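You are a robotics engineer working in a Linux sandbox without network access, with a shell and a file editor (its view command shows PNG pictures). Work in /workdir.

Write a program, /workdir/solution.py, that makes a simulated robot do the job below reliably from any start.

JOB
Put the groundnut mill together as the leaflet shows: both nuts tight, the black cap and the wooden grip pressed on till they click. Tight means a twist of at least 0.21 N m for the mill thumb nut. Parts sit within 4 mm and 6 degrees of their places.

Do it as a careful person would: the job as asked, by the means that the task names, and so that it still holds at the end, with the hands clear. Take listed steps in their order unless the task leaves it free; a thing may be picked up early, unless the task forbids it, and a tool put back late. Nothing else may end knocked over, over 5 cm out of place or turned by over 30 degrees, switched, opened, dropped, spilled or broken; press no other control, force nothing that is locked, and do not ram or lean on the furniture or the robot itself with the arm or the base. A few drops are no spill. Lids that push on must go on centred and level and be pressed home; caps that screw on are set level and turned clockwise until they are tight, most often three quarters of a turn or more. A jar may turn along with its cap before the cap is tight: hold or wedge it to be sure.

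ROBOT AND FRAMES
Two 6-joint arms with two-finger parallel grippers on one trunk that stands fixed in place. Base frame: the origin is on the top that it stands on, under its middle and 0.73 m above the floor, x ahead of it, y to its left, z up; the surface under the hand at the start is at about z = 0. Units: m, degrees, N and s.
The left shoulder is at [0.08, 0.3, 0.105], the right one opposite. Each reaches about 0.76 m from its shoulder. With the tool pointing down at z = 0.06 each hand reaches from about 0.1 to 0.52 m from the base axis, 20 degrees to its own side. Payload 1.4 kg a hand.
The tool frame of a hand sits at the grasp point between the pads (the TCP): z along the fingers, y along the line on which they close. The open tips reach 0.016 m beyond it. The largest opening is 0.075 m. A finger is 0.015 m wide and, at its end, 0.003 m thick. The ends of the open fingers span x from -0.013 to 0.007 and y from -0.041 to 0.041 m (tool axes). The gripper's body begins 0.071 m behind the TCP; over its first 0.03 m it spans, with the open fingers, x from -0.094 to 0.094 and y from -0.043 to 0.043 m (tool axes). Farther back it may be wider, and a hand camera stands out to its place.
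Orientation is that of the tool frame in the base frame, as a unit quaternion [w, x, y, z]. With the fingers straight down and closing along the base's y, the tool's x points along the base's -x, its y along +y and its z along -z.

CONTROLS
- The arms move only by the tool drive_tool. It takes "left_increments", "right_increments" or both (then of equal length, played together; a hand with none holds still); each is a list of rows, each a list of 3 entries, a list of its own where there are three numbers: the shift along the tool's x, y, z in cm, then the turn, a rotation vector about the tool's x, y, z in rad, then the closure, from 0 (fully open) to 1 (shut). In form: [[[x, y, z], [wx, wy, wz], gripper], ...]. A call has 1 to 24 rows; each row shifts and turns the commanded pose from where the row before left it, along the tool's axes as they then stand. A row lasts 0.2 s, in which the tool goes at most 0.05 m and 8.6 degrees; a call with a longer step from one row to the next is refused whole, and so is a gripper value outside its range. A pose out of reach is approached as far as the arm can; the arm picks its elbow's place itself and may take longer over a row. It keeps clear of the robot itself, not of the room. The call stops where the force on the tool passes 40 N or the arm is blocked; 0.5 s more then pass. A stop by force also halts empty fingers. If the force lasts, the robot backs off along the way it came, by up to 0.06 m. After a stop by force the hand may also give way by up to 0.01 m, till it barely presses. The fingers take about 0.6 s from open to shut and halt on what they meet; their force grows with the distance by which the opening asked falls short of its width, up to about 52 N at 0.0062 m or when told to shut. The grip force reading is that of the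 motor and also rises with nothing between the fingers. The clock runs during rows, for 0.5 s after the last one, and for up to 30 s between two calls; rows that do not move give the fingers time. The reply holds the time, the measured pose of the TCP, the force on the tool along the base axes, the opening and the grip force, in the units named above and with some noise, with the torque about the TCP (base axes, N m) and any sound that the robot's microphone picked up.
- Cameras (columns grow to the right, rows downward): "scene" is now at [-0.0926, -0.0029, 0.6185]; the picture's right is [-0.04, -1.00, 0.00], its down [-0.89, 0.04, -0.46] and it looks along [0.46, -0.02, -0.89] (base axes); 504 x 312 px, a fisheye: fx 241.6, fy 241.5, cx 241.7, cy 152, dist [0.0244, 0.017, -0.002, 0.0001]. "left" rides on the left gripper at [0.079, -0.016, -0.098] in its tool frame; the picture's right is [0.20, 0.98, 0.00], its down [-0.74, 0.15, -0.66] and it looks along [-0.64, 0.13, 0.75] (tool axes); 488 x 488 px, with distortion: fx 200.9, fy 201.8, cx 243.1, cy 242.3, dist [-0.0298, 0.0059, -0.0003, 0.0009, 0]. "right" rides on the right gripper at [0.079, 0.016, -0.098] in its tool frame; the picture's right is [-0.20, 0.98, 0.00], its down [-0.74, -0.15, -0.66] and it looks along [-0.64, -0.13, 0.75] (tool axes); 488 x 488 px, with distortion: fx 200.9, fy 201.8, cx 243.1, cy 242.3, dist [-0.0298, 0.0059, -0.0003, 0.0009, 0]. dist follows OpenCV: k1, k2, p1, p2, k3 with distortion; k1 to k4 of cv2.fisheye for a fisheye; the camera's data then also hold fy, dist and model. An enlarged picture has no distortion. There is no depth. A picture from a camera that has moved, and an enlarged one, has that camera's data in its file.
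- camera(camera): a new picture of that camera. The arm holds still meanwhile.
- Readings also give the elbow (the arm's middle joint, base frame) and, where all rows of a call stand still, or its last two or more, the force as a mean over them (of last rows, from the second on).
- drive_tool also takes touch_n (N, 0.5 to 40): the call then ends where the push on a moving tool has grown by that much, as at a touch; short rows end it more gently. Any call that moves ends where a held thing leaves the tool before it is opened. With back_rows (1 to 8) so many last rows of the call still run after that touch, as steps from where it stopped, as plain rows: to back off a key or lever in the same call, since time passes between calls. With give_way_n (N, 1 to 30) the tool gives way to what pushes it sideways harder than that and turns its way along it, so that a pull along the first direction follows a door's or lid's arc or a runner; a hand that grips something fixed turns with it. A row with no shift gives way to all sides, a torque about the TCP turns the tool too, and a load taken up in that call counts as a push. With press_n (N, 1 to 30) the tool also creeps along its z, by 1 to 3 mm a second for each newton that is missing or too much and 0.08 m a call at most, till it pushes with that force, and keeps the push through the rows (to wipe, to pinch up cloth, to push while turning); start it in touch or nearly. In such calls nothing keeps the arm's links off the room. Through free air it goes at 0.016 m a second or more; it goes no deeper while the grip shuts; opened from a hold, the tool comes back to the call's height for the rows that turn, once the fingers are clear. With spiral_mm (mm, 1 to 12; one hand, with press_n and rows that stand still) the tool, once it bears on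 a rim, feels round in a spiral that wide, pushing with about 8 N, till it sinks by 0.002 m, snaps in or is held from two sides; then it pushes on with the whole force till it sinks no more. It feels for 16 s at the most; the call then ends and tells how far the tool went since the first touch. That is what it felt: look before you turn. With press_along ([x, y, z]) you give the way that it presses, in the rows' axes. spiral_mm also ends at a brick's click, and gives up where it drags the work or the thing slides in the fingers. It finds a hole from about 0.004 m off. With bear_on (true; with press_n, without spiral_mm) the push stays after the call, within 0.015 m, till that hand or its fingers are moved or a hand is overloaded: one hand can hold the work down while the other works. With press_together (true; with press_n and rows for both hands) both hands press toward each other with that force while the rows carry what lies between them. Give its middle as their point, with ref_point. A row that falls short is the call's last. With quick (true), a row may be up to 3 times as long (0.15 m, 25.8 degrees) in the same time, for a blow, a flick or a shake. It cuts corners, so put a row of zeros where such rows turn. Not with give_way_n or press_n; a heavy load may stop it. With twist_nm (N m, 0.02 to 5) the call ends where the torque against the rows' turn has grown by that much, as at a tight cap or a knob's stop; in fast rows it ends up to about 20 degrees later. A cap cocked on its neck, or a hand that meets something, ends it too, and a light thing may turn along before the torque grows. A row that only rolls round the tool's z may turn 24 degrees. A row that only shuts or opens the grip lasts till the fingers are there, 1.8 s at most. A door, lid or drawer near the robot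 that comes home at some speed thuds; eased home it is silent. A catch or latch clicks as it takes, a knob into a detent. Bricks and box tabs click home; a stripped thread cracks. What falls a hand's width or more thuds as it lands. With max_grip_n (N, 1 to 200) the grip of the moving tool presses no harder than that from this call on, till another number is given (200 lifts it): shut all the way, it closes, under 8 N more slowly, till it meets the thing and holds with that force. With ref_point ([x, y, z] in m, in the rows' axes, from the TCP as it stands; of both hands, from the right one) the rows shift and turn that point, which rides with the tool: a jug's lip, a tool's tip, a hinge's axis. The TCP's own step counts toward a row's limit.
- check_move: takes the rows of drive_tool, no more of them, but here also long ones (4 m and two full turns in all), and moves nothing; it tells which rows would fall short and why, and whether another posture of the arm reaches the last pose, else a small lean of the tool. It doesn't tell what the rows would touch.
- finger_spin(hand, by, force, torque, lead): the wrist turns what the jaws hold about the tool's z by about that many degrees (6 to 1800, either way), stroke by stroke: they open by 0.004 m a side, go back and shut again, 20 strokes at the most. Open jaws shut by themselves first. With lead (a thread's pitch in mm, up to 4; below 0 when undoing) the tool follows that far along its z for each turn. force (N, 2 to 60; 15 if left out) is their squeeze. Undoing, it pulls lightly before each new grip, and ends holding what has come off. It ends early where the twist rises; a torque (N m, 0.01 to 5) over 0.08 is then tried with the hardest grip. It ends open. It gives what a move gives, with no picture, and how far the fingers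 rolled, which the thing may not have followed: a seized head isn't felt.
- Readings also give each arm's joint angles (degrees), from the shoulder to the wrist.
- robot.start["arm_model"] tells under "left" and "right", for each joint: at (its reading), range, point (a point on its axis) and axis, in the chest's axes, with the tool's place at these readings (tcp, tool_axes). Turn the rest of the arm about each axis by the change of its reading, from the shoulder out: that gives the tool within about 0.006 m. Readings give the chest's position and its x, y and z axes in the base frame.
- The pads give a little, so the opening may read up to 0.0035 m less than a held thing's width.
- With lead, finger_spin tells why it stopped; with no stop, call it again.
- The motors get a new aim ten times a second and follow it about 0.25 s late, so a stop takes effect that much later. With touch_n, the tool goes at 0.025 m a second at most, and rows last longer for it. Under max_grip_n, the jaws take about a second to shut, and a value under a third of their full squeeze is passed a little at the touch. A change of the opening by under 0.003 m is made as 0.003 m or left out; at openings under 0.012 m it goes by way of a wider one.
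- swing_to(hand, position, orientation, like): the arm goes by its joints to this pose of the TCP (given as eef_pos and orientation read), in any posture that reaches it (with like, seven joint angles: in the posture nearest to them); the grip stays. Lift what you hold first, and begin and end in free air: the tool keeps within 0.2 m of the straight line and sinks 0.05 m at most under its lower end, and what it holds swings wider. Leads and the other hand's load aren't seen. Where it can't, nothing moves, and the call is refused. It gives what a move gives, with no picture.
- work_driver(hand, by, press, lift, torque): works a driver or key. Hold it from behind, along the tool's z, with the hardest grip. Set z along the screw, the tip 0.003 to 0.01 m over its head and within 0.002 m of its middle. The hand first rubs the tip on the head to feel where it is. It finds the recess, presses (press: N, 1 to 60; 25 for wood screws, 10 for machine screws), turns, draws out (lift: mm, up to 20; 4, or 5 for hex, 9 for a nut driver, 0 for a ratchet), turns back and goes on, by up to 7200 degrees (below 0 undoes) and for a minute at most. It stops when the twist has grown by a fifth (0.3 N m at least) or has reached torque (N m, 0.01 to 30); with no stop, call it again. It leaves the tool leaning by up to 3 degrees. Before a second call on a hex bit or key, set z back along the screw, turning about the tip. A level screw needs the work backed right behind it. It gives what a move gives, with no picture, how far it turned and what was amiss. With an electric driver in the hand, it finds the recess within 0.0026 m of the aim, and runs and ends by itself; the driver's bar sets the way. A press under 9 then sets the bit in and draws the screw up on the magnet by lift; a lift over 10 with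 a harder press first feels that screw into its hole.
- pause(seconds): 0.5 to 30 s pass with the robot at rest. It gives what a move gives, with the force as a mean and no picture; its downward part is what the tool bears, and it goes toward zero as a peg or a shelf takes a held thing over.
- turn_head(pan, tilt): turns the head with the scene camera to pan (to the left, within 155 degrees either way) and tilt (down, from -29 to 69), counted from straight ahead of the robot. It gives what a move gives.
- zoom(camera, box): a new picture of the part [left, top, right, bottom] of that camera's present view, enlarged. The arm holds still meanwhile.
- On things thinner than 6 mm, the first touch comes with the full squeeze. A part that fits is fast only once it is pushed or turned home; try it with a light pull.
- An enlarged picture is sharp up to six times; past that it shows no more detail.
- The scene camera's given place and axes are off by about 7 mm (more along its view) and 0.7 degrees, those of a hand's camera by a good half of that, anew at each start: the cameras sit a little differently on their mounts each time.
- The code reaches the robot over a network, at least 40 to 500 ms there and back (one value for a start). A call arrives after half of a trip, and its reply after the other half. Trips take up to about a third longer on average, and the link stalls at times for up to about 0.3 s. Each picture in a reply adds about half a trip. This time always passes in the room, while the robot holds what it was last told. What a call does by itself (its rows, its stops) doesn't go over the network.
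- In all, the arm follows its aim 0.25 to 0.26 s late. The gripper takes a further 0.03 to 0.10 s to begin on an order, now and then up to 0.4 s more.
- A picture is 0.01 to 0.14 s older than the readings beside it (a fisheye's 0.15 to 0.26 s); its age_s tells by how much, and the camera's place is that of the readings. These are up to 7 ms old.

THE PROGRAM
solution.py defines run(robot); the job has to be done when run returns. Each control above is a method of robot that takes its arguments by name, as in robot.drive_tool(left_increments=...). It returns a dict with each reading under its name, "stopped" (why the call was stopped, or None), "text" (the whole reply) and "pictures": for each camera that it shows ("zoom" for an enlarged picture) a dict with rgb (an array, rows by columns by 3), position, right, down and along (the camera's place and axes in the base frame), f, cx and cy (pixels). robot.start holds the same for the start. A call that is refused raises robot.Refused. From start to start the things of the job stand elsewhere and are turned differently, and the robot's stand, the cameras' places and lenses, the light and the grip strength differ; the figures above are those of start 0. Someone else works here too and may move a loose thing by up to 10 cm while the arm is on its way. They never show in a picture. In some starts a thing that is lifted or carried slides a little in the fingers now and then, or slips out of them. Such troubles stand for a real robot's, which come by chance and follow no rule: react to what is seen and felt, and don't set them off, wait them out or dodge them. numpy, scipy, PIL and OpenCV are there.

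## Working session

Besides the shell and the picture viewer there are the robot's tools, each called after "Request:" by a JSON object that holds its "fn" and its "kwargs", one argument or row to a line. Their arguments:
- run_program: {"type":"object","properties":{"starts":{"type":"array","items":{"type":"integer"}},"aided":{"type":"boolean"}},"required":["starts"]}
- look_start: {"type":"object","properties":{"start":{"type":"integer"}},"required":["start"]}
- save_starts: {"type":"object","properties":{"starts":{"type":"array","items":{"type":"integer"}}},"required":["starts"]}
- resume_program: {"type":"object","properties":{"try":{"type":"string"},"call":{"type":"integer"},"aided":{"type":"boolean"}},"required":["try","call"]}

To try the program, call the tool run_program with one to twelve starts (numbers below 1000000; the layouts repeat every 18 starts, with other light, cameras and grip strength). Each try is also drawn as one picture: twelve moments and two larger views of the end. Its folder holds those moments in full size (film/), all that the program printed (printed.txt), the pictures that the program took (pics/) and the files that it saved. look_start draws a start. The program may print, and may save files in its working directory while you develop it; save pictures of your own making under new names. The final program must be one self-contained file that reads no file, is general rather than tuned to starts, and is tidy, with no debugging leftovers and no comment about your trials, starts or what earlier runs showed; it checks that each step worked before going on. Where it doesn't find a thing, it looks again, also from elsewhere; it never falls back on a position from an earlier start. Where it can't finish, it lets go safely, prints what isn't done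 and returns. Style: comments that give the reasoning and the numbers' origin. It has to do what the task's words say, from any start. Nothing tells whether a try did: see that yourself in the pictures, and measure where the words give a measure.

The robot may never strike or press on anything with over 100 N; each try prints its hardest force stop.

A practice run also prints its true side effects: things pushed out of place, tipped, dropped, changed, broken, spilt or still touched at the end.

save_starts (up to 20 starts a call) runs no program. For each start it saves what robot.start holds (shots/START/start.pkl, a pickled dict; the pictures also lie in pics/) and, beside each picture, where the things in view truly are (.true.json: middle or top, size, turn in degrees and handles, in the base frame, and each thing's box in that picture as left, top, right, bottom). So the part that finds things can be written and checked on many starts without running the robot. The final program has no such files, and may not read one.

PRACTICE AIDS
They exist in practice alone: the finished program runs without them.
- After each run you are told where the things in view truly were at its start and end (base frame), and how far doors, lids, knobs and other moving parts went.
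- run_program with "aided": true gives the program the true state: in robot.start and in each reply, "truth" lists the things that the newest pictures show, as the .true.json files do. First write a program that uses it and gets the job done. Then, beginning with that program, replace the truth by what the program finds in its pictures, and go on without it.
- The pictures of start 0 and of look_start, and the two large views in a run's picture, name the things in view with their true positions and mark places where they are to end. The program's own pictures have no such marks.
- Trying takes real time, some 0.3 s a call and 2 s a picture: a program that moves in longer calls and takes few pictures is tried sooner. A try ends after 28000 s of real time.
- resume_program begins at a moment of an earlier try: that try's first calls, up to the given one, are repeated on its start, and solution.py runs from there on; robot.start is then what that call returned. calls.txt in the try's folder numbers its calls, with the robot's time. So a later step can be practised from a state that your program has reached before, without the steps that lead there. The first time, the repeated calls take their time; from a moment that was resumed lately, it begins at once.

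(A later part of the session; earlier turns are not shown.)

```bash
cd /workdir/dev; cat pa_handle.py
```

```text
# ----------------------------------------------------------------------------
# Taking a part up, and putting it on its peg or on the table.
# ----------------------------------------------------------------------------
class Fitter(Planner):
    def take_hold(self, part, move):
        """Brings the hand to a part in stages, each aimed by a picture, and closes it."""
        arm, grasp = move.arm, move.grasp
        self.bring_out(arm, part)
        part.T = move.source
        way = approach(part.name, grasp, part.T)
        self.travel(arm, shifted(part.T @ grasp.start, 1.3 * way), grasp.gap)
        self.sight(arm, part, rough=True)
        arm.settle(shifted(part.T @ grasp.start, 0.75 * way), within=2 * MM)
        self.sight(arm, part)
        if part.is_low:
            self.feel_table(arm, part.T @ grasp.start)
        stopped = arm.line(shifted(part.T @ grasp.start, 2 * MM * UP), touch_n=25)
        if stopped:
            raise Trouble(f"the fingers did not get to the {part.name}: {stopped}")
        self.sight(arm, part)
        arm.settle(part.T @ grasp.start, within=1 * MM)
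        # Closing centres it and sets it square to the pads.
        T = inverse(arm.tool) @ part.T @ grasp.start @ inverse(grasp.tool)
        T[1, 3] -= carry(T, grasp.point)[1]
        if part.name != "hopper":
            T = turned_about(T, swing(T[:3, 2], T[:3, 2] * [1, 0, 1]), carry(T, grasp.point))
        hold = Hold(arm, part, grasp, T)
        arm.set_gap(0)
        for _ in range(3):
            if arm.opening > grasp.width + 1 * MM:  # it has jammed askew; each new bite turns it further
                arm.set_gap(arm.opening + 5 * MM)
                arm.set_gap(0)
        if hold.empty:
            self.forget(part)
            raise Trouble(f"the fingers closed to {arm.opening / MM:.0f} mm on the {part.name}")
        self.hold = hold

    def feel_table(self, arm, goal):
        """A small part on its side shows its distance badly, so the fingertips go on down
        beside it until they meet the table. By then the arm has bent by some 2 mm."""
        def lowest(tool):
            return (hand_centres(tool[None], arm.opening)[0, :, 2] - HAND[:, 3]).min()
        if not arm.line(shifted(goal, -(lowest(goal) + 0.02) * UP), 0.025, touch_n=10) or lowest(arm.tool) > 0.014:
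            raise Trouble("the fingertips do not find the table")
        arm.is_at(shifted(arm.tool, -(lowest(arm.tool) + 2 * MM) * UP))

    def take(self, part, move):
        with self.noting_mishap(move.arm, move.source @ move.grasp.start):
            self.take_hold(part, move)
        short = LIFT
        for _ in range(3):  # it is lifted on by as much as it has slid down in the fingers
            stopped = move.arm.withdraw(short * UP)
            self.see_hold()
            if stopped:
                raise Trouble(f"the {part.name} could not be lifted: {stopped}")
            short = move.source[2, 3] + LIFT - self.hold.pose[2, 3]
            if short < 0.012 or part.name != "spindle":
                return

    def sight(self, arm, part, rough=False):
        """Corrects the arm's readings, and the part's turn, by how the hand's camera sees
        the part. The spindle is too slim for that; its holder serves instead."""
        mark = self.named("holder")[0] if part.name == "spindle" and part.T[2, 2] > 0.9 else part
        if part in self.fitted:  # the mill tells the hand's tilt far better than one small part
            self.get_bearings(arm)
        kind, reach = mark.kind, 0.032 if rough else 0.008  # in a new posture a hand is up to 25 mm off
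        view = arm.look(around(np.vstack([carry(p.T, p.kind.corners) for p in (mark, part)]), reach))
        lean = 1.0 if kind.size > 0.025 else 0.5 if rough else 0.2  # a small part shows too little of its tilt
        rise = 0.1 if part.is_low else 0.4
        spread, guess, found = (reach * np.array([0.4, 0.4, rise]), np.array([lean, lean, 4]) * DEG), arm.tool, []
        # From the head, the two ends of a part on its side look much alike.
        yaws = (-10, 10) * bool(kind.period or mark.T[2, 2] < 0.9) + (180,) * bool(mark.T[2, 2] < 0.9 and not part.doubted)
        for lean_by, yaw in [(0, 0), (-3, 0), (3, 0)] + [(0, yaw) for yaw in yaws]:
            arm.is_at(turned_about(guess, lean_by * DEG * guess[:3, 1], mark.middle))
            view.eye = arm.tool @ arm.mount
            T, support = locate(view, kind.solids, turned_about(mark.T, yaw * DEG * UP, mark.middle),
                                self.scene(mark) + [arm.hand()], spread, reach, wide=rough)
            found.append((support - 0.05 * bool(found), T, arm.tool))
            if support > 0.55:
                break
        support, T, tool = max(found, key=lambda f: f[0])
        if support < (0.35 if rough else 0.3):
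            arm.is_at(guess)
            self.forget(*{mark, part})
            raise Trouble(f"the {mark.name} is not where it was")
        # The part rests level, so a tilt in the picture is the hand's.
        tilt, middle = swing(T[:3, :3] @ mark.T[2, :3], UP), carry(T, kind.middle)
        arm.is_at(shifted(turned_about(tool, tilt, middle), mark.middle - middle))
        arm.learn(6 * MM, 4 * DEG)
        turned = turn_of(T @ inverse(mark.T))[2] * bool(yaws)
        mark.T = turned_about(mark.T, turned * UP, mark.middle)
        if abs(turned) > 90 * DEG:
            part.doubted = True
            raise Mistaken(f"the {part.name} lies the other way round")
        view.eye = arm.tool @ arm.mount
        if mark is not part:
            self.see_lean([view], part, [arm.hand()])
        elif part in self.loose and not part.doubted and (support < 0.6 or any(p.kind is kind for p in self.lost)):
            self.reconsider(view, part, self.scene(part) + [arm.hand()], support)

    def reconsider(self, view, part, others, support):
        """Tries the other ways in which a part might lie."""
        kind, colours, part.doubted = part.kind, Colours(view), True
        starts = [T for rest in rests_of(part.name)[part.name == "spindle":]
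                  for _, T in search(view, colours, kind, rest, part.middle - 0.015, part.middle + 0.015, others)[:1]]
        spread = np.array([4, 4, 0.7]) * MM, np.array([0.5, 0.5, 5]) * DEG
        T, better = max((locate(view, kind.solids, T, others, spread, 6 * MM) for T in starts),
                        key=lambda f: f[1], default=(part.T, 0))
        turned = min(length(turn_of(alias @ inverse(part.T))) for alias in alike(kind, T))
        if better > max(support + 0.08, 0.44) and turned > 8 * DEG:
            part.T = on_table(part.name, T)
            raise Mistaken(f"the {part.name} lies otherwise than it seemed")

    def see_lean(self, views, spindle, others, upright_at=None):
        """Measures how the spindle leans in its bore, in the mill by up to 3 degrees.
        Its hexagon, whose turn is not known, is left out."""
        others, mouth = others + self.scene(spindle) + [(spindle.kind.solids[2:], spindle.T)], np.array([0, 0, 0.015])
        starts = [spindle.T]
        if upright_at is not None:
            starts += [turned_about(upright_at, np.multiply(by, DEG), carry(upright_at, mouth))
                       for by in ((1.7, 0, 0), (-1.7, 0, 0), (0, 1.7, 0), (0, -1.7, 0))]
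        spread = 0.3 * MM, [(0.8 + 0.7 * (len(views) > 1)) * DEG] * 2 + [1e-3]
        spindle.T = max((fit(views, spindle.kind.solids[:2], start, others, spread, upright_at, 3 * MM, mouth)
                         for start in starts), key=lambda f: f[1])[0]

    def see_hold(self, views=None):
        """Measures how the part sits in the fingers."""
        hold = self.hold
        arm, kind = hold.arm, hold.part.kind
        if hold.empty:
            raise Trouble(f"the {kind.name} has slipped out of the fingers")
        views = [copy.copy(view) for view in views or [arm.look(around(carry(hold.pose, kind.corners), 6 * MM))]]
        for view in views:  # all this goes on in the tool's axes
            view.eye = inverse(arm.tool) @ view.eye
        others = [(solids, inverse(arm.tool) @ T) for solids, T in [arm.hand()] + self.scene()]
        if kind.name == "spindle":
            self.see_slide(views, others)
        T, pivot = hold.T, hold.grasp.point
        spread = (np.array([1.5, 0.7, 1.5]) * MM, np.array([2, 3, 2]) * DEG)
        seen, support = fit(views, kind.solids, T, others, spread, hold.gripped, 2.5 * MM, pivot)
        if support < 0.45:  # it has slid between the pads or, unless its peg holds it upright, turned on them
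            turns = [(0, a, 0) for a in (0, -6, 6, -12, 12, -20, 20, -30, 30)]
            turns += [a * T[:3, :3] @ unit(np.cross(pivot, UP)) for a in (-16, -8, 8, 16) if kind.name == "hopper"]
            starts = sorted((slide_to_edges(views[0], kind.solids, turned_about(T, np.multiply(by, DEG), hold.point(pivot)),
                                            others, 0.012) for by in turns[:1 if hold.threaded else None]),
                            key=lambda start: -start[1])
            spread = (np.array([8, 1, 8]) * MM, spread[1] if hold.threaded else np.array([5, 20, 5]) * DEG)
            best = support + 0.08
            for start, _ in starts[:3]:
                other, match = fit(views, kind.solids, start, others, spread, T, 3 * MM, pivot)
                # Its weight and its peg shift it up or down; a fit that has gone far sideways has gone astray.
                aside = length((arm.tool[:3, :3] @ (carry(other, pivot) - carry(T, pivot)))[:2])
                worth = match - 0.02 * max(aside / MM - 4, 0)
                if worth > best:
                    seen, support, best = other, match, worth
        if not kind.period:  # a round part's spin does not show
            seen = pose(seen[:3, 3], turn(swing(T[:3, 2], seen[:3, 2])) @ T[:3, :3])
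        hold.T, slid = seen, inverse(hold.gripped) @ seen
        if support > 0.45 and (length(carry(slid, pivot) - pivot) > 2.5 * MM or length(turn_of(slid)) > 5 * DEG):
            hold.gripped = seen

    def see_slide(self, views, others):
        """The spindle's flanks look the same however far it has slid, so its edges are counted
        for each slide. The true one stands out by 10 points or more, a chance one by 2."""
        hold = self.hold
        slides = [pose((0, 0, -by * MM)) for by in (0, *range(-12, 60, 2))]
        counts = [sum(np.sum(edge_strengths(view, hold.part.kind.solids, hold.T @ slide, others) - 0.3) for view in views)
                  for slide in slides]
        slide = slides[np.argmax(counts)]
        if max(counts) > counts[0] + 6:
            hold.T, hold.gripped = hold.T @ slide, hold.gripped @ slide
            hold.grasp = copy.copy(hold.grasp)
            hold.grasp.point = carry(inverse(slide), hold.grasp.point)

    def put_down(self, target):
        """Sets the held part on the table. If it has swung far round in the fingers,
        the hand comes down as it took it, and the table swings it back."""
        hold, arm = self.hold, self.hold.arm
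        self.travel(arm, shifted(self.setting_down(target), 0.035 * UP))
        self.see_hold()
        arm.settle(shifted(self.setting_down(target), 0.02 * UP), within=3 * MM)
        arm.line(shifted(target @ self.hold.as_on_table().tool, -3 * MM * UP), 0.025, touch_n=20)
        arm.set_gap(hold.grasp.gap)
        hold.part.T, hold.part.reach, self.hold = settled(hold.part.name, target), 1.0, None
        hold.part.staged += 1
        arm.withdraw(approach(hold.part.name, hold.grasp, target))

    def set_aside(self, *wished):
        """Sets the held part down at the first of some poses that the hand can bring it to, or else on any free spot."""
        hold = self.hold
        space, grasps = self.space(hold.arm), [hold.as_on_table()]
        for T in list(wished) + self.free_spots(hold.part, wished[-1]):
            (merit,), (target,) = self.pick_merits(space, hold.arm, hold.part.name, T, grasps)
            if merit > -0.1:
                return self.put_down(target)
        raise Trouble(f"there is nowhere to put the {hold.part.name} down")

    def setting_down(self, target):
        """The tool's pose as the held part first touches the table on its way to a target."""
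        tool = target @ self.hold.as_on_table().tool
        return shifted(tool, -carry(tool @ self.hold.T, self.hold.part.kind.skin)[:, 2].min() * UP)

    # ---- putting on

    def see_peg(self, views, seat):
        """How far the top of the peg that takes a part is from where it should be. Seen in
        the same pictures as the part, it makes up for what the bearings are off as well."""
        others = [self.hold.arm.hand()] + self.load()
        if seat.name == "nut":
            stud = STAND[6 if seat.place[0, 3] > 0 else 4]
            others += [([s for s in STAND if s is not stud], self.stand)] + self.scene()[1:]
            return (fit(views, [stud], self.stand, others, (np.array([1.5, 1.5, 0.7]) * MM, 1e-3))[0] - self.stand)[:3, 3]
        if seat.name == "grip":  # a level hand sees the crank's turn badly, so that is kept as it was seen from above
            crank, pin = self.fitted[CRANK], [PIN * MM, 0, 0.041]
            T = max((fit(views, crank.kind.solids, turned_about(crank.T, a * DEG * UP, crank.T[:3, 3]),
                         self.scene(crank) + others, (2 * MM, np.array([1, 1, 0.6]) * DEG), crank.T, pivot=np.zeros(3))
                     for a in (0, -3, 3)), key=lambda f: f[1])[0]
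            return carry(T, pin) - carry(self.stand @ SEATS[CRANK].place, pin)
        spindle = self.fitted[SPINDLE]
        self.see_lean(views, spindle, others, upright(self.stand[:3, 3] + SEATS[SPINDLE].height * UP, yaw_of(spindle.T)))
        return carry(spindle.T, [0, 0, 0.187]) - self.stand[:3, 3] - TIP * MM * UP

    def observe(self, seat=None):
        """Tells where the held part is over the stand, or over the peg of a seat. Returns its pose."""
        arm = self.hold.arm
        views = [self.get_bearings(arm)]
        if seat or self.hold.part.name == "spindle":  # its tip hangs far below the pads
            views.append(self.second_eye(arm))
        self.see_hold(views)
        if seat:
            arm.is_at(shifted(arm.tool, -self.see_peg(views, seat)))
        return self.hold.pose

    def line_up(self, goal, mouths, peg):
        """Brings the held part to a pose, by eye, above all its points `mouths`.
        The arm scatters by most of a millimetre from one move to the next."""
        hold = self.hold
        for attempt in range(6):
            T = self.observe(peg)
            miss = np.linalg.norm((carry(goal, mouths) - carry(T, mouths)) * [1, 1, 0.5], axis=1).max()
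            if miss < (1.3 + 0.2 * attempt + 0.2 * (len(mouths) - 1)) * MM and angle_between(T[:3, 2], UP) < 1.5 * DEG:
                return
            hold.arm.settle(hold.tool_for(goal), hold.point(mouths.mean(0)))

    def pass_gate(self, goal, mouths, peg):
        """Starts the held part on a peg; `goal` is its pose as the two just meet. A nudge too
        short to build up a harmful force tries the way, and a picture tells whether it has sunk."""
        arm = self.hold.arm
        for x, y in ((0, 0), (0, 0), (1, 0), (-1, 0), (0, 1), (0, -1)):
            self.line_up(shifted(goal, np.array([2.5 * x, 2.5 * y, 3]) * MM), mouths, peg)
            point, down = self.hold.point(mouths.mean(0)), 0
            for depth in (11 * MM, 4 * MM):
                arm.nudge(point, -depth * UP, 3)
                down, sunk = down + depth, goal[2, 3] - self.observe(peg)[2, 3]
                if sunk > 3.5 * MM:
                    self.hold.threaded = True
                    return
                if sunk < 1 * MM:
                    break
            arm.nudge(point, down * UP, 2)
        raise Trouble(f"the {self.hold.part.name} does not go on")

    def start_on(self, move):
        """Takes the held part to the mill and through its gates."""
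        hold, arm, seat = self.hold, move.arm, move.seat
        self.bring_out(arm)
        self.travel(arm, hold.tool_for(move.at(seat.top + 15 * MM, move.twist)))
        for height, mouths in seat.gates:
            twist = move.twist if height == seat.top else 0.0
            if self.observe()[2, 3] - height > 0.025:
                arm.line(hold.tool_for(move.at(height + 6 * MM, twist)), touch_n=15)
            else:
                arm.settle(hold.tool_for(move.at(height + 4 * MM, twist)), hold.point(mouths.mean(0)))
            self.pass_gate(move.at(height, twist), mouths, seat if len(mouths) == 1 and height > 0.1 else None)

    def lower(self, goal, tries=4):
        """Lowers the held part along its peg. Returns whether it has got to the goal.
        Where it binds, it is lifted a little and straightened first."""
        hold = self.hold
        for attempt in range(tries):
            if attempt:
                hold.arm.line(hold.tool_for(shifted(goal, (short + 2 * MM) * UP)))
                self.observe()
            hold.arm.line(hold.tool_for(goal), 0.025, touch_n=12 + 4 * attempt)
            short = self.observe()[2, 3] - goal[2, 3]
            if short < 3.5 * MM:
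                return True
        return False

    def let_go(self, move):
        """Opens the hand and lifts it clear of the mill."""
        arm, seat, grasp, part = move.arm, move.seat, self.hold.grasp, self.hold.part
        roomy = self.space(arm).clearance(arm, arm.q[None], grasp.gap)[0] > 5 * MM
        arm.set_gap(grasp.gap if roomy else grasp.width + 10 * MM)
        part.fall = max(self.hold.pose[2, 3], seat.release) - seat.height
        part.T, self.hold = move.at(seat.height), None
        if part in self.loose:
            self.loose.remove(part)
            self.fitted.append(part)
        arm.withdraw(UP * max(seat.top + 0.012 - seat.height - part.fall, 0.02))

    def rise_of(self, arm, part, highest):
        """Measures how far above its seat a part has come to rest, up to `highest`. Returns None if it is
        not there: a part that is has a support of 0.35 or more, and the bare mill gives about 0.2."""
        self.vantage(arm, 0.02)
        view = self.get_bearings(arm, also=[(part.kind.solids, shifted(part.T, highest * UP))])
        others = self.scene(part) + [arm.hand()]
        for _ in range(2):
            fits = [fit([view], part.kind.solids, shifted(part.T, rise * UP), others, ([2 * MM, 2 * MM, 4 * MM], 1 * DEG),
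                        reach=3 * MM, pivot=np.zeros(3)) for rise in np.arange(0, highest + 0.006, 0.006)]
            # A part that was felt to go down has to show clearly that it has not.
            T, support = max(fits, key=lambda f: f[1] + 0.1 * (f is fits[0]))
            if support > 0.29:
                return T[2, 3] - part.T[2, 3]
            view = self.second_eye(arm)
        return None

    def back_off(self):
        """Takes each hand into free air: straight up, or if it is empty and that is better, backwards."""
        for arm in (arm for arm in self.arms if not is_parked(arm) and self.stand is not None):
            load, space, paths = self.load_points(arm), self.space(arm), []
            if load is None and arm.gap == 0:
                arm.set_gap(arm.opening + 12 * MM)
            for way in [UP] + [-arm.tool[:3, 2]] * (load is None):
                path = arm.joints([shifted(arm.tool, far * way) for far in np.arange(0, 0.2, 0.01)])
                path = path[:max(np.argmin(np.r_[arm.linkage.slack(path), -1] > 0), 1)]
                room = space.clearance(arm, path, arm.opening, load)
                count = np.argmax(room > 0.012) + 1 if room.max() > 0.012 else len(path)
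                paths.append((np.minimum(room[:count] - 0.004, 0).sum() + min(room.max(), 0.012), path[1:count]))
            path = max(paths, key=lambda p: p[0])[1]
            if len(path):
                arm.follow(path)
        if self.hold:
            self.hold.threaded = False
```

```bash
cd /workdir/dev; cat p7_plan.py; cat p9_plan.py
```

```text
# ----------------------------------------------------------------------------
# Free space, grasps and routes.
# ----------------------------------------------------------------------------
def hand_balls():
    """Balls (x, y, z, radius in tool axes) that cover a shut hand and its camera, and the
    way each goes as the hand opens. A finger is a wedge that widens away from the camera."""
    balls = []
    for z, xs, radius, out in ((13.5, (-2, 3.5), 2.5, 1.3), (7.5, (-9, -3, 3), 3.2, 2.2), (0, (-15, -6, 3.5), 4.5, 3),
                               (-11, (-24, -11, 2), 6.5, 4.5), (-24, (-35, -18, -1), 9, 7.5),
                               (-40, (-54, -29, -3), 12, 10.5), (-59, (-82, -56, -30, -4), 14, 12.5)):
        balls += [(x, side * out, z, radius) for x in xs for side in (-1, 1)]
    sides = [np.sign(ball[1]) for ball in balls]
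    balls += [(x, y, -84, 16) for x in (-82, -57, -32, -7) for y in (-28, 0, 28)]
    balls += [(-68, 0, -105, 30), (-40, 0, -125, 33), (-44, 0, -162, 36), (12, 0, -119, 12), (42, 0, -116, 16),
              (84, -16, -111, 22), (84, 16, -111, 22)]
    return np.array(balls) * MM, np.pad(sides, (0, len(balls) - len(sides))) / 2


HAND, OPENS = hand_balls()


def hand_centres(T, gap):
    """Where the hand's balls are, for rows of tool poses."""
    return (HAND[:, :3] @ T[:, :3, :3].transpose(0, 2, 1) + T[:, None, :3, 3]
            + OPENS[:, None] * (T[:, :3, 1] * np.reshape(gap, (-1, 1)))[:, None])


def arm_balls(linkage, q):
    """Centres of balls of radius LINK that cover the arm from shoulder to wrist."""
    shoulder, elbow, wrist, cross = np.moveaxis(linkage.skeleton(q), -2, 0)
    flat = unit((cross - linkage.base) * [1, 1, 0])
    motor = cross + 0.045 * np.cross(unit(cross - wrist), np.cross(UP, flat))
    return np.stack([shoulder + s * (elbow - shoulder) for s in (0.2, 0.4, 0.6, 0.8)]
                    + [elbow + s * (wrist - elbow) for s in (0, 0.2, 0.4, 0.6, 0.8, 1)] + [cross, motor], -2)


LINK = 0.042


def robot_rods(linkage, q):
    """Rods (end, end, radius) round the trunk, both arms' feet and one arm at rest. The robot
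    keeps a hand, as it is read to stand, out of them. Their sizes are fitted to
    where check_move stops a hand; the metal itself is some 12 mm slimmer."""
    shoulder, elbow, wrist, cross = linkage.skeleton(q)
    x, y = linkage.base[:2]
    rods = [((0, 0, 0), (0, 0, 0.04), 55), ((-0.01, 0, 0), (-0.01, 0, 0.65), 35), (shoulder, shoulder, 52),
            (shoulder, elbow, 42), (elbow, wrist, 42), (cross, linkage.tool(q)[:3, 3], 110)]
    rods += [((x, side - 0.07, 0.039), (x, side + 0.07, 0.039), 44) for side in (y, -y)]
    return [(np.array(a), np.array(b), radius * MM) for a, b, radius in rods]


def from_line(points, a, b):
    """The distances from points to the stretch from a to b."""
    along, off = unit(b - a), points - a
    return np.linalg.norm(off - np.clip(off @ along, 0, length(b - a))[..., None] * along, axis=-1)


class Space:
    """What is in the way: the table, points on the things on it, the wall on its left and the robot."""

    def __init__(self, points, wall, rods, daring):
        self.tree, self.wall, self.rods, self.daring = cKDTree(points), wall, rods, daring

    def from_robot(self, centres, radii):
        """The least distance from each row of balls to the robot's rods, as a column."""
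        middles, least = centres.mean(1), np.full(len(centres), 0.08)
        size = np.max(np.linalg.norm(centres[0] - middles[0], axis=1) + radii) + 0.02
        for a, b, radius in self.rods:
            near = from_line(middles, a, b) < size + radius + least
            least[near] = np.minimum(least[near], (from_line(centres[near], a, b) - radii).min(1) - radius)
        return least[:, None]

    def room(self, centres, radii):
        gap = self.tree.query(centres, distance_upper_bound=float(np.max(radii)) + 0.04)[0]
        return np.minimum(np.minimum(gap, self.wall - centres[..., 1]) - radii, 0.04)

    def clearance(self, arm, q, gap, load=None):
        """The least distance from arm, hand and load (points in tool axes) to anything,
        for each row of joints. The fingertips may come five times as near to the table."""
        T = arm.tools(q)
        links = arm_balls(arm.linkage, q + arm.offsets) + arm.drift
        centres, small = hand_centres(T, gap), HAND[:, 3] < 0.01
        least = [self.room(centres[:, small], HAND[small, 3]), self.room(centres[:, ~small], HAND[~small, 3]),
                 self.room(links, LINK), (centres[..., 2] - HAND[:, 3]) * np.where(HAND[:, 2] > -0.02, 5, 1)]
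        # The readings' error shifts with the posture, so room from the robot's guard counts half.
        least += [self.from_robot(hand_centres(arm.linkage.tool(q), gap), HAND[:, 3]) / 2 + 2 * MM,
                  self.from_robot(centres, HAND[:, 3] - 0.012), self.from_robot(links[:, 4:], LINK)]
        # The hand against its own upper arm and base; check_move stops the camera 90 and 118 mm from them.
        own = np.concatenate([links[:, :4], np.tile(arm.linkage.base + arm.drift + UP * [[-0.03], [0.02]], (len(q), 1, 1))], 1)
        apart = np.linalg.norm(centres[:, [0, 1, -10, -8, -2, -1], None] - own[:, None], axis=3)
        least += [apart[:, :4].min(2) - LINK - 0.035, apart[:, 4:, :4].min(2) - 0.083, apart[:, 4:, 4:].min(2) - 0.11]
        if load is not None:
            points = load @ T[:, :3, :3].transpose(0, 2, 1) + T[:, None, :3, 3]
            least += [self.room(points, 0.002), points[..., 2], self.from_robot(points, -0.01),
                      np.linalg.norm(points[:, :, None] - own[:, None], axis=3).min(2) - LINK - 0.01]
        return np.min([each.min(1) for each in least], 0)

    def merit(self, arm, tools, gaps):
        """How good tool poses are, from 0 (only just possible) to 1 (ample room and reach).
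        There is one gap of the fingers for all, or one for each entry of the first axis."""
        q = arm.joints(tools.reshape(-1, 4, 4))
        gaps = np.repeat(gaps, len(q) // np.size(gaps))
        merit = np.minimum((arm.linkage.slack(q) - 3 * DEG) / (10 * DEG), 1)
        able = merit > -self.daring
        if able.any():
            merit[able] = np.minimum(merit[able], (self.clearance(arm, q[able], gaps[able]) - 3 * MM) / (9 * MM))
        return merit.reshape(tools.shape[:-2]) + self.daring

    def route(self, arm, goal, gap, load=None):
        """Joint angles that lead from where the arm is to `goal` through free air, over a
        net of way points. In a tight spot the margin shrinks and the net grows denser."""
        ends = np.array([arm.q, goal])
        if self.clearance(arm, ends[1:], gap, load)[0] < 0:
            raise Trouble(f"there is no room for the {arm.side} arm where it is to go")
        raised = arm.joints(lifted(arm.tools(ends), [0.025, 0.05, 0.09, 0.15])).reshape(-1, 6)
        back = arm.joints([T @ pose((0, 0, -d)) for T in arm.tools(ends) for d in (0.04, 0.08)])
        net = arm.joints(spread_out(arm, (0.2, 0.29, 0.38, 0.47), ((0.1, 15), (0.18, 25), (0.27, 42), (0.36, 70))))
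        scatter = np.random.default_rng(0).normal(0, np.array([6, 6, 8, 12, 15, 20]) * DEG, (80, 1, 6))
        for margin, more in ((0.022, 0), (0.012, 0), (0.012, 80), (0.005, 80)):
            nodes = np.vstack([raised, back, net, (ends + scatter[:more]).reshape(-1, 6)])
            nodes = nodes[arm.linkage.slack(nodes) > 3 * DEG]
            nodes = np.vstack([ends, nodes[self.clearance(arm, nodes, gap, load) > min(margin, 0.008)]])
            chain = self.shortest_way(arm, nodes, gap, load, margin)
            if chain:
                return nodes[chain]
        raise Trouble(f"there is no free way for the {arm.side} arm")

    def shortest_way(self, arm, nodes, gap, load, margin):
        """The nodes that lead from the first to the second, or None. Legs are checked only as needed."""
        places, tight = arm.tools(nodes)[:, :3, 3], self.clearance(arm, nodes[:2], gap, load)
        far = np.linalg.norm(places[:, None] - places, axis=2) + 0.1 * np.linalg.norm(nodes[:, None] - nodes, axis=2)
        cost, checked = far + 0.03, set()
        for _ in range(500):
            total, before = dijkstra(cost, indices=0, return_predecessors=True)
            if not np.isfinite(total[1]):
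                break
            chain = [1]
            while chain[0]:
                chain.insert(0, before[chain[0]])
            legs = [leg for leg in zip(chain, chain[1:]) if leg not in checked]
            if not legs:
                return chain
            for i, j in legs:
                checked.add((i, j))
                q = np.linspace(nodes[i], nodes[j], int(far[i, j] / 0.012) + 2)
                # Close to a tight start or goal the margin may be as small as it is there.
                away = np.linalg.norm(arm.tools(q)[:, None, :3, 3] - places[:2], axis=2)
                needed = np.minimum(np.min(tight - 0.002 + 0.15 * away, 1), margin)
                if np.any(self.clearance(arm, q, gap, load) < needed):
                    cost[i, j] = cost[j, i] = np.inf
        return None


def spread_out(arm, radii, levels, turns=(0,)):
    """Tool poses all over an arm's share of the table. Levels are (height, tilt);
    `turns` head the hand aside from straight out."""
    azimuths = -np.sign(arm.linkage.base[1]) * np.arange(-30, 91, 15) * DEG
    return np.array([pose([*(arm.linkage.base[:2] + r * np.array([np.cos(a), np.sin(a)])), z],
                          hand_axes(a + aside * DEG, tilt * DEG))
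                     for a in azimuths for r in radii for z, tilt in levels for aside in turns])


class Grasp:
    """A way to hold a part: the tool's pose in the part's frame and the width
    between the pads (given in mm and degrees). `slant` leans the whole hand about its
    heading, for a sloping wall. `cost`, and a tilt other than the `best`, count against it."""

    def __init__(self, point, heading, tilt, width, floor=0.0, depth=None, slant=0.0, spare=18, cost=0.0, best=25):
        lean = turn(slant * DEG * np.array([np.cos(heading * DEG), np.sin(heading * DEG), 0]))
        axes = lean @ hand_axes(heading * DEG, tilt * DEG)
        if depth is None:
            # The pads take the point as deep between them as leaves the tips 3 mm over the floor.
            free = point[2] - floor - 3 - 6 * abs(axes[2, 0])
            depth = np.clip(16 - free / max(-axes[2, 2], 0.1), 3, 13)
        self.tool = self.start = pose((np.array(point) - axes @ [1, 0, depth]) * MM, axes)
        self.point, self.width, self.up = np.array(point) * MM, width * MM, lean @ UP
        self.gap = min(self.width + spare * MM, WIDEST)
        self.cost = cost + abs(abs(tilt) - best) / 200

    def as_held(self, T):
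        """This grasp with the part at T in the hand."""
        grasp = copy.copy(self)
        grasp.tool = grasp.start = inverse(T)
        return grasp

    def askew(self, degrees=(0, 0, 0), aside=0):
        """This grasp begun turned (about the part's axes) or some millimetres aside, for where
        the hand cannot get at the part squarely. The closing pads bring the part into line."""
        grasp = copy.copy(self)
        grasp.start = turned_about(self.tool, np.array(degrees) * DEG, self.point) @ pose((0, aside * MM, 0))
        grasp.gap = min(self.gap + 0.2 * MM * length(degrees), WIDEST)
        grasp.cost += length(degrees) / 100 + abs(aside) / 25
        return grasp

    def wide_open(self):
        grasp = copy.copy(self)
        grasp.gap, grasp.cost = WIDEST, self.cost + 0.02
        return grasp


def grasps_for(part):
    """The ways to take a part. Wide open, the fingers get 12 mm farther round the trunk's foot."""
    grasps = holds_on(part)
    return grasps + [grasp.wide_open() for grasp in grasps if length(part.middle[:2]) < 0.12]


def holds_on(part):
    """The ways to hold a part. One that has toppled may also be taken from its side or from below."""
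    name, tilts = part.name, (-15, 0, 12, 22, 28, 34, 39, 43)
    steep = [50, 58, 66, 78, 90, 102, 114, 126, 133, 140, 160, -70, -90, -110, -126, -133, -140, -160] * bool(part.toppled)
    if name in ("lower burr", "upper burr"):
        return ([Grasp((0, 0, 9), 0, t, 56).askew(aside=aside) for t in tilts for aside in (0, -5, 5)]
                + [Grasp((0, 0, 8), 0, t, 56, depth=10) for t in steep])
    if name == "bowl":
        return [Grasp((0, 0, 18), 0, t, 37.8, floor=5.3) for t in tilts]
    if name == "spindle":
        return [Grasp((0, 0, z), 0, t, 10, depth=13.5 + part.toppled, cost=(z - 125) / 150)
                for z in (125, 145) for t in (22, 28, 34, 39, 45, 55, *steep[1:])]
    if name == "hopper":
        # Across the wall, clear of the ears. The pads settle midway between the cone's slope and the upright rim.
        return [Grasp((48.5 * np.cos(a * DEG), 48.5 * np.sin(a * DEG), 40), a + 90 * s, t, 9, depth=5,
                      slant=17 * s, spare=24)
                for a in range(30, 151, 12) for s in (-1, 1) for t in (*tilts, *steep[:3])]
    if name == "bridge":
        # Across the middle ring the fingers can turn 24 degrees before they meet the bar.
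        # Held by its far half, its near end would hide everything from the camera.
        return ([Grasp((-28, 0, 8), 0, t, 13.6, cost=0.15) for t in tilts]
                + [Grasp((0, 0, 8), h, t, 24, cost=0.01 * (24 - abs(h)))
                   for h in (-24, -16, 16, 24) for t in (*tilts, 48, 54, 59)])
    if name == "crank":
        return [Grasp((x, 0, 7), h, t, 13.6).askew((0, 0, a))
                for x in (30, 55) for h in (0, 180) for t in (*tilts, 48, 54) for a in (0, -14, 14, -28, 28)]
    if name == "grip":  # the less the hand is tilted at the pin, the more of the mill its camera sees
        return [Grasp((0, 0, 20), 0, s * t, 24, depth=9 + abs(t - 90) / 20, best=58).askew((a, 0, 0))
                for s in (-1, 1) for t in range(50, 131, 8) for a in (0, -18, 18, -32, 32)]
    height, width = {"worm": (22, 24.2), "nut": (13, 29.2), "collar": (19, 22), "cap": (11, 22)}[name]
    upturned = 10.5 if name == "nut" else height
    return ([Grasp((0, 0, height), 0, t, width) for t in tilts]
            + [Grasp((0, 0, height), 0, t, width, depth=10) for t in steep if abs(t) < 130]
            + [Grasp((0, 0, upturned), 0, t, width, depth=12) for t in steep if abs(t) > 130])


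def alike(kind, T):
    """The poses in which a part at T looks the same."""
    period = kind.period or 10 * DEG
    return np.array([T @ upright((0, 0, 0), a) for a in np.arange(0, 2 * np.pi - 1e-6, period)])


def lifted(poses, heights):
    out = np.repeat(poses[..., None, :, :], len(heights), -3)
    out[..., 2, 3] += heights
    return out


# ----------------------------------------------------------------------------
# Choosing the arm and the grasp with which to move a part.
# ----------------------------------------------------------------------------
class Move:
    """A part goes from `source` to `target` (its poses, each spun about its own axis to
    suit the grasp): onto its seat, which it enters turned by `twist`, or onto the table."""

    def __init__(self, merit, arm, grasp, source, target, twist=0.0, seat=None):
        self.merit, self.arm, self.grasp = merit, arm, grasp
        self.source, self.target, self.twist, self.seat = source, target, twist, seat

    def at(self, height, twist=0.0):
        """The part's pose over its target."""
        return shifted(self.target @ upright((0, 0, 0), twist), (height - self.target[2, 3]) * UP)


def approach(name, grasp, T):
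    """The offset from which the hand goes straight to its grasp on a part at T."""
    tool = T @ grasp.tool
    if name == "spindle" and T[2, 2] > 0.9:
        return -0.045 * tool[:3, 2]
    if name == "hopper":
        return 0.045 * T[:3, :3] @ grasp.up
    near = carry(T, KINDS[name].skin)
    near = near[np.linalg.norm((near - tool[:3, 3])[:, :2], axis=1) < 0.03]
    return UP * (near[:, 2].max() - tool[2, 3] + 0.035)


LIFT = 0.058  # takes the spindle out of its holder, and any other part over its neighbours
ENOUGH = 0.08  # the least merit with which a move is tried


def best_pair(picks, puts, grasps):
    """The grasp that serves best at both ends of a move, and its merit (None if none serves)."""
    both = np.minimum(picks, puts)
    merits = np.where(both > ENOUGH, both - [g.cost for g in grasps], -np.inf)
    i = int(np.argmax(merits + 0.2 * (picks + puts)))
    return i, merits[i] if both[i] > ENOUGH else None


class Planner(Table):
    def __init__(self, robot):
        super().__init__(robot)
        self.mishaps = []  # (arm, tool pose) wherever taking, seating or turning a part has failed

    @contextlib.contextmanager
    def noting_mishap(self, arm, tool):
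        try:
            yield
        except Trouble:
            self.mishaps.append((arm, tool))
            raise

    def wary(self, arm, tools, merits):
        """Marks down the merits of tool poses close to those that have failed; three failures rule one out."""
        for failed, T in self.mishaps:
            near = ((np.linalg.norm(tools[..., :3, 3] - T[:3, 3], axis=-1) < 0.02)
                    & (np.sum(tools[..., :3, :3] * T[:3, :3], (-2, -1)) > 1 + 2 * np.cos(14 * DEG)))
            merits = np.where(near & (failed is arm), 0.6 * np.minimum(merits, 0.3), merits)
        return merits

    def slide_of(self, name):
        """The spare height planned for a part. The spindle may slide in the
        fingers until they meet its hexagon, and the hand then has to go that much higher."""
        return 0.04 * (name == "spindle" and not self.daring and not self.hold)

    def pick_merits(self, space, arm, name, T, grasps):
        """For each grasp, how well the arm can take the part from T, and in which spin."""
        spun, lying = alike(KINDS[name], T), T[2, 2] < 0.9 and name != "hopper"
        tools = spun[None] @ np.array([g.start for g in grasps])[:, None]
        ways = np.zeros(tools.shape[:2] + (4, 3))
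        for i, grasp in enumerate(grasps):
            way = T[:3, :3].T @ approach(name, grasp, T)
            ways[i] = np.array([0, 0.6, 1.3, 0])[:, None] * (T[:3, :3] @ way if lying else (spun[:, :3, :3] @ way)[:, None])
        ways[..., 3, 2] = LIFT + self.slide_of(name)
        tools = np.repeat(tools[:, :, None], 4, 2)
        tools[..., :3, 3] += ways
        merits = space.merit(arm, tools, [g.gap for g in grasps]).min(2)
        # Of equally good ways, the one with the wrist straightest; the closing line level.
        q = np.nan_to_num(arm.joints(tools[:, :, 0]))
        merits = merits - 0.1 * np.abs(q[..., 5]) - lying * np.abs(tools[:, :, 0, 2, 1]) * (merits > 0) * merits
        merits = self.wary(arm, tools[:, :, 0], merits)
        return merits.max(1), spun[merits.argmax(1)]

    def seat_merits(self, space, arm, seat, grasps):
        """For each grasp, how well the arm can bring it to its seat,
        in which spin, and with which twist."""
        spun = alike(KINDS[seat.name], self.stand @ seat.place)
        heights = np.linspace(seat.top + 12 * MM + self.slide_of(seat.name), seat.release + 4 * MM, 4) - seat.height
        twists, astray = np.zeros(1), np.zeros(len(spun))
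        if seat.name == "bridge":  # above the studs it is free to turn on the spindle
            twists = np.array([0, -15, 15, -30, 30]) * DEG
        if seat.name == "crank":  # it goes on in any of the hexagon's six ways, and is turned to its place later
            hexagon_yaw = yaw_of(self.fitted[SPINDLE].T) if len(self.fitted) > SPINDLE else 0.0
            astray = wrap(hexagon_yaw - yaw_of(spun[0]) + np.arange(6) * 60 * DEG)
            spun = np.array([spun[0] @ upright((0, 0, 0), a) for a in astray])
        kept = (1, 0.7, 0, 0)  # the twist is taken out on the way from the spindle's tip to the studs
        ways = np.array([[[shifted(T @ upright((0, 0, 0), twist * share), z * UP) for z, share in zip(heights, kept)]
                          for twist in twists] for T in spun])
        paths = ways @ np.array([g.tool for g in grasps])[:, None, None, None]
        roll = np.nan_to_num(arm.joints(paths[..., -1, :, :]))[..., 5]
        merits = space.merit(arm, paths, [g.width + 8 * MM for g in grasps]).min(-1)
        merits -= 0.1 * np.abs(roll) + 0.2 * np.abs(twists) + 0.15 * np.abs(astray)[:, None]
        merits = self.wary(arm, paths[..., 0, :, :], merits)
        spin, twist = np.divmod(merits.reshape(len(grasps), -1).argmax(1), len(twists))
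        return merits.max((1, 2)), spun[spin], twists[twist]

    def space_at(self, arm, part, step):
        """The free space as it will be when the given step begins."""
        earlier = SEATS[len(self.fitted):step]
        return self.space(arm, [part] + [p for seat in earlier for p in self.named(seat.name)],
                          [Part(seat.name, self.stand @ seat.place) for seat in earlier])

    def seat_ways(self, part, step):
        """For each arm: the space at that step, the grasps with which it can seat the part, and how."""
        # With a hand nearer level, the camera would not see the peg. The grip leaves no choice.
        grasps, ways = np.array([g for g in grasps_for(part) if g.tool[2, 2] < -0.5 or part.name == "grip"]), []
        for arm in self.arms:
            space = self.space_at(arm, part, step)
            merits, targets, twists = self.seat_merits(space, arm, SEATS[step], grasps)
            able = merits > ENOUGH
            if able.any():
                ways.append((arm, space, grasps[able], merits[able], targets[able], twists[able]))
        return ways

    def direct_move(self, part, T, step, ways):
        """The best way to take a part from T straight to its seat, or None."""
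        moves = []
        for arm, space, grasps, puts, targets, twists in ways:
            picks, sources = self.pick_merits(space, arm, part.name, T, grasps)
            i, merit = best_pair(picks, puts, grasps)
            if merit is not None:
                moves.append(Move(merit, arm, grasps[i], sources[i], targets[i], twists[i], SEATS[step]))
        return max(moves, key=lambda move: move.merit, default=None)

    def free_spots(self, part, rest):
        """Poses on clear table in the head's sight, those in easy reach of both arms first."""
        spots = grid((0.14, -0.28), (0.5, min(self.left_edge - 0.08, 0.4)), 0.03)
        things = np.vstack([carry(self.stand, STAND_SKIN), self.clutter]
                           + [carry(p.T, p.kind.skin) for p in self.loose if p is not part])
        room = cKDTree(things * [1, 1, 0]).query(spots)[0] - np.linalg.norm(
            (carry(rest, part.kind.corners) - carry(rest, part.kind.middle))[:, :2], axis=1).max() * (
            {"crank": 0.6, "bridge": 0.6, "spindle": 0.3}.get(part.name, 1))
        eye = self.head.eye[:3, 3]
        seen = np.isinf(first_hit(self.scene(part), eye, unit(spots - eye)))
        worth = np.minimum(room, 0.05) - 0.1 * np.linalg.norm(spots - [0.3, 0, 0], axis=1)
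        chosen = []
        for spot in spots[np.argsort(-worth)][((room > 0.012) & seen)[np.argsort(-worth)]]:
            if all(length(spot - other) > 0.05 for other in chosen):
                chosen.append(spot)
        period = part.kind.period if rest[2, 2] ** 2 > 0.9 else 2 * np.pi
        rest, tree = shifted(rest, -carry(rest, part.kind.middle) * [1, 1, 0]), cKDTree(things * [1, 1, 0])
        poses = [upright(spot, yaw) @ rest for spot in chosen for yaw in np.arange(0, period + 1e-6, 30 * DEG)]
        return [T for T in poses if tree.query(carry(T, part.kind.skin) * [1, 1, 0])[0].min() > 0.012]

    def staging_move(self, part, rests, onward=lambda T: 1.0):
        """The best way to set a part down in one of some rests, or None. `onward`
        tells the merit with which it can go on from a pose, or None if it cannot."""
        grasps, starts, best = np.array(grasps_for(part)), [], None
        for arm in self.arms:
            space = self.space(arm, [part])
            picks, sources = self.pick_merits(space, arm, part.name, part.T, grasps)
            able = np.argsort(-picks + [g.cost for g in grasps])[:min(np.sum(picks > ENOUGH), 40)]
            if len(able):
                starts.append((arm, space, grasps[able], picks[able], sources[able]))
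        for tried, T in enumerate(T for rest in rests for T in self.free_spots(part, rest)):
            if not starts or best and best.merit > 0.9 - 0.01 * tried:
                break
            later = onward(T)
            for arm, space, some, picks, sources in starts * (later is not None):
                puts, targets = self.pick_merits(space, arm, part.name, T, [g.as_held(inverse(g.tool)) for g in some])
                i, merit = best_pair(picks, puts, some)
                if merit is not None:
                    merit = min(merit, later) + 0.2 * (merit + later)
                    if best is None or merit > best.merit:
                        best = Move(merit, arm, some[i], sources[i], targets[i])
        return best

    def detour(self, part, step, ways):
        """The best way to set a part down where it can go on to its seat from, or None.
        A toppled part may have to be turned on its side for that, or round on it."""
        return self.staging_move(part, rests_of(part.name)[part.name == "spindle":1 + part.toppled],
                                 lambda T: getattr(self.direct_move(part, T, step, ways), "merit", None))

    def choose_move(self, part, step):
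        ways = self.seat_ways(part, step)
        direct = self.direct_move(part, part.T, step, ways)
        if direct and (direct.merit > 0.3 or part.staged):
            return direct
        staging = part.staged < 6 and self.detour(part, step, ways)
        if part.toppled and part.staged < 6 and not direct:
            # It takes more moves yet: first it comes onto its side, or at least into easy reach.
            # Close over the table a hand can swing through only 80 degrees; the part tips the last 10.
            for rest in [on_table(part.name, pose(axes=spins(1, 100 * DEG)))] * bool(part.T[2, 2] < -0.9) + [part.T]:
                staging = staging or self.staging_move(part, [rest])
        if staging and (direct is None or staging.merit > direct.merit + 0.35):
            return staging
        if direct is None:
            if self.daring > 0.25:  # it may have been seen wrongly
                self.forget(part)
            self.daring = min(self.daring + 0.15, 0.3)
            raise Trouble(f"no arm can bring the {part.name} from where it lies")
        return direct

    def best_pick(self, part, step):
        """The best way to take hold of a part where it is, when the given step begins."""
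        grasps, moves = grasps_for(part), []
        for arm in self.arms:
            picks, sources = self.pick_merits(self.space_at(arm, part, step), arm, part.name, part.T, grasps)
            i = best_pair(picks, picks, grasps)[0]
            moves.append(Move(picks[i], arm, grasps[i], sources[i], sources[i]))
        return max(moves, key=lambda move: move.merit)

    def early_move(self):
        """A part that the growing mill would put out of reach, and a move that fetches it now (else None)."""
        for step in range(len(self.fitted) + 1, len(SEATS)):
            for part in self.named(SEATS[step].name):
                part.reach = part.reach or self.best_pick(part, step).merit
                if part.reach < 0.25 and self.best_pick(part, 0).merit > max(part.reach, ENOUGH) + 0.05:
                    move = self.detour(part, step, self.seat_ways(part, step))
                    if move:
                        return part, move
        return None
```

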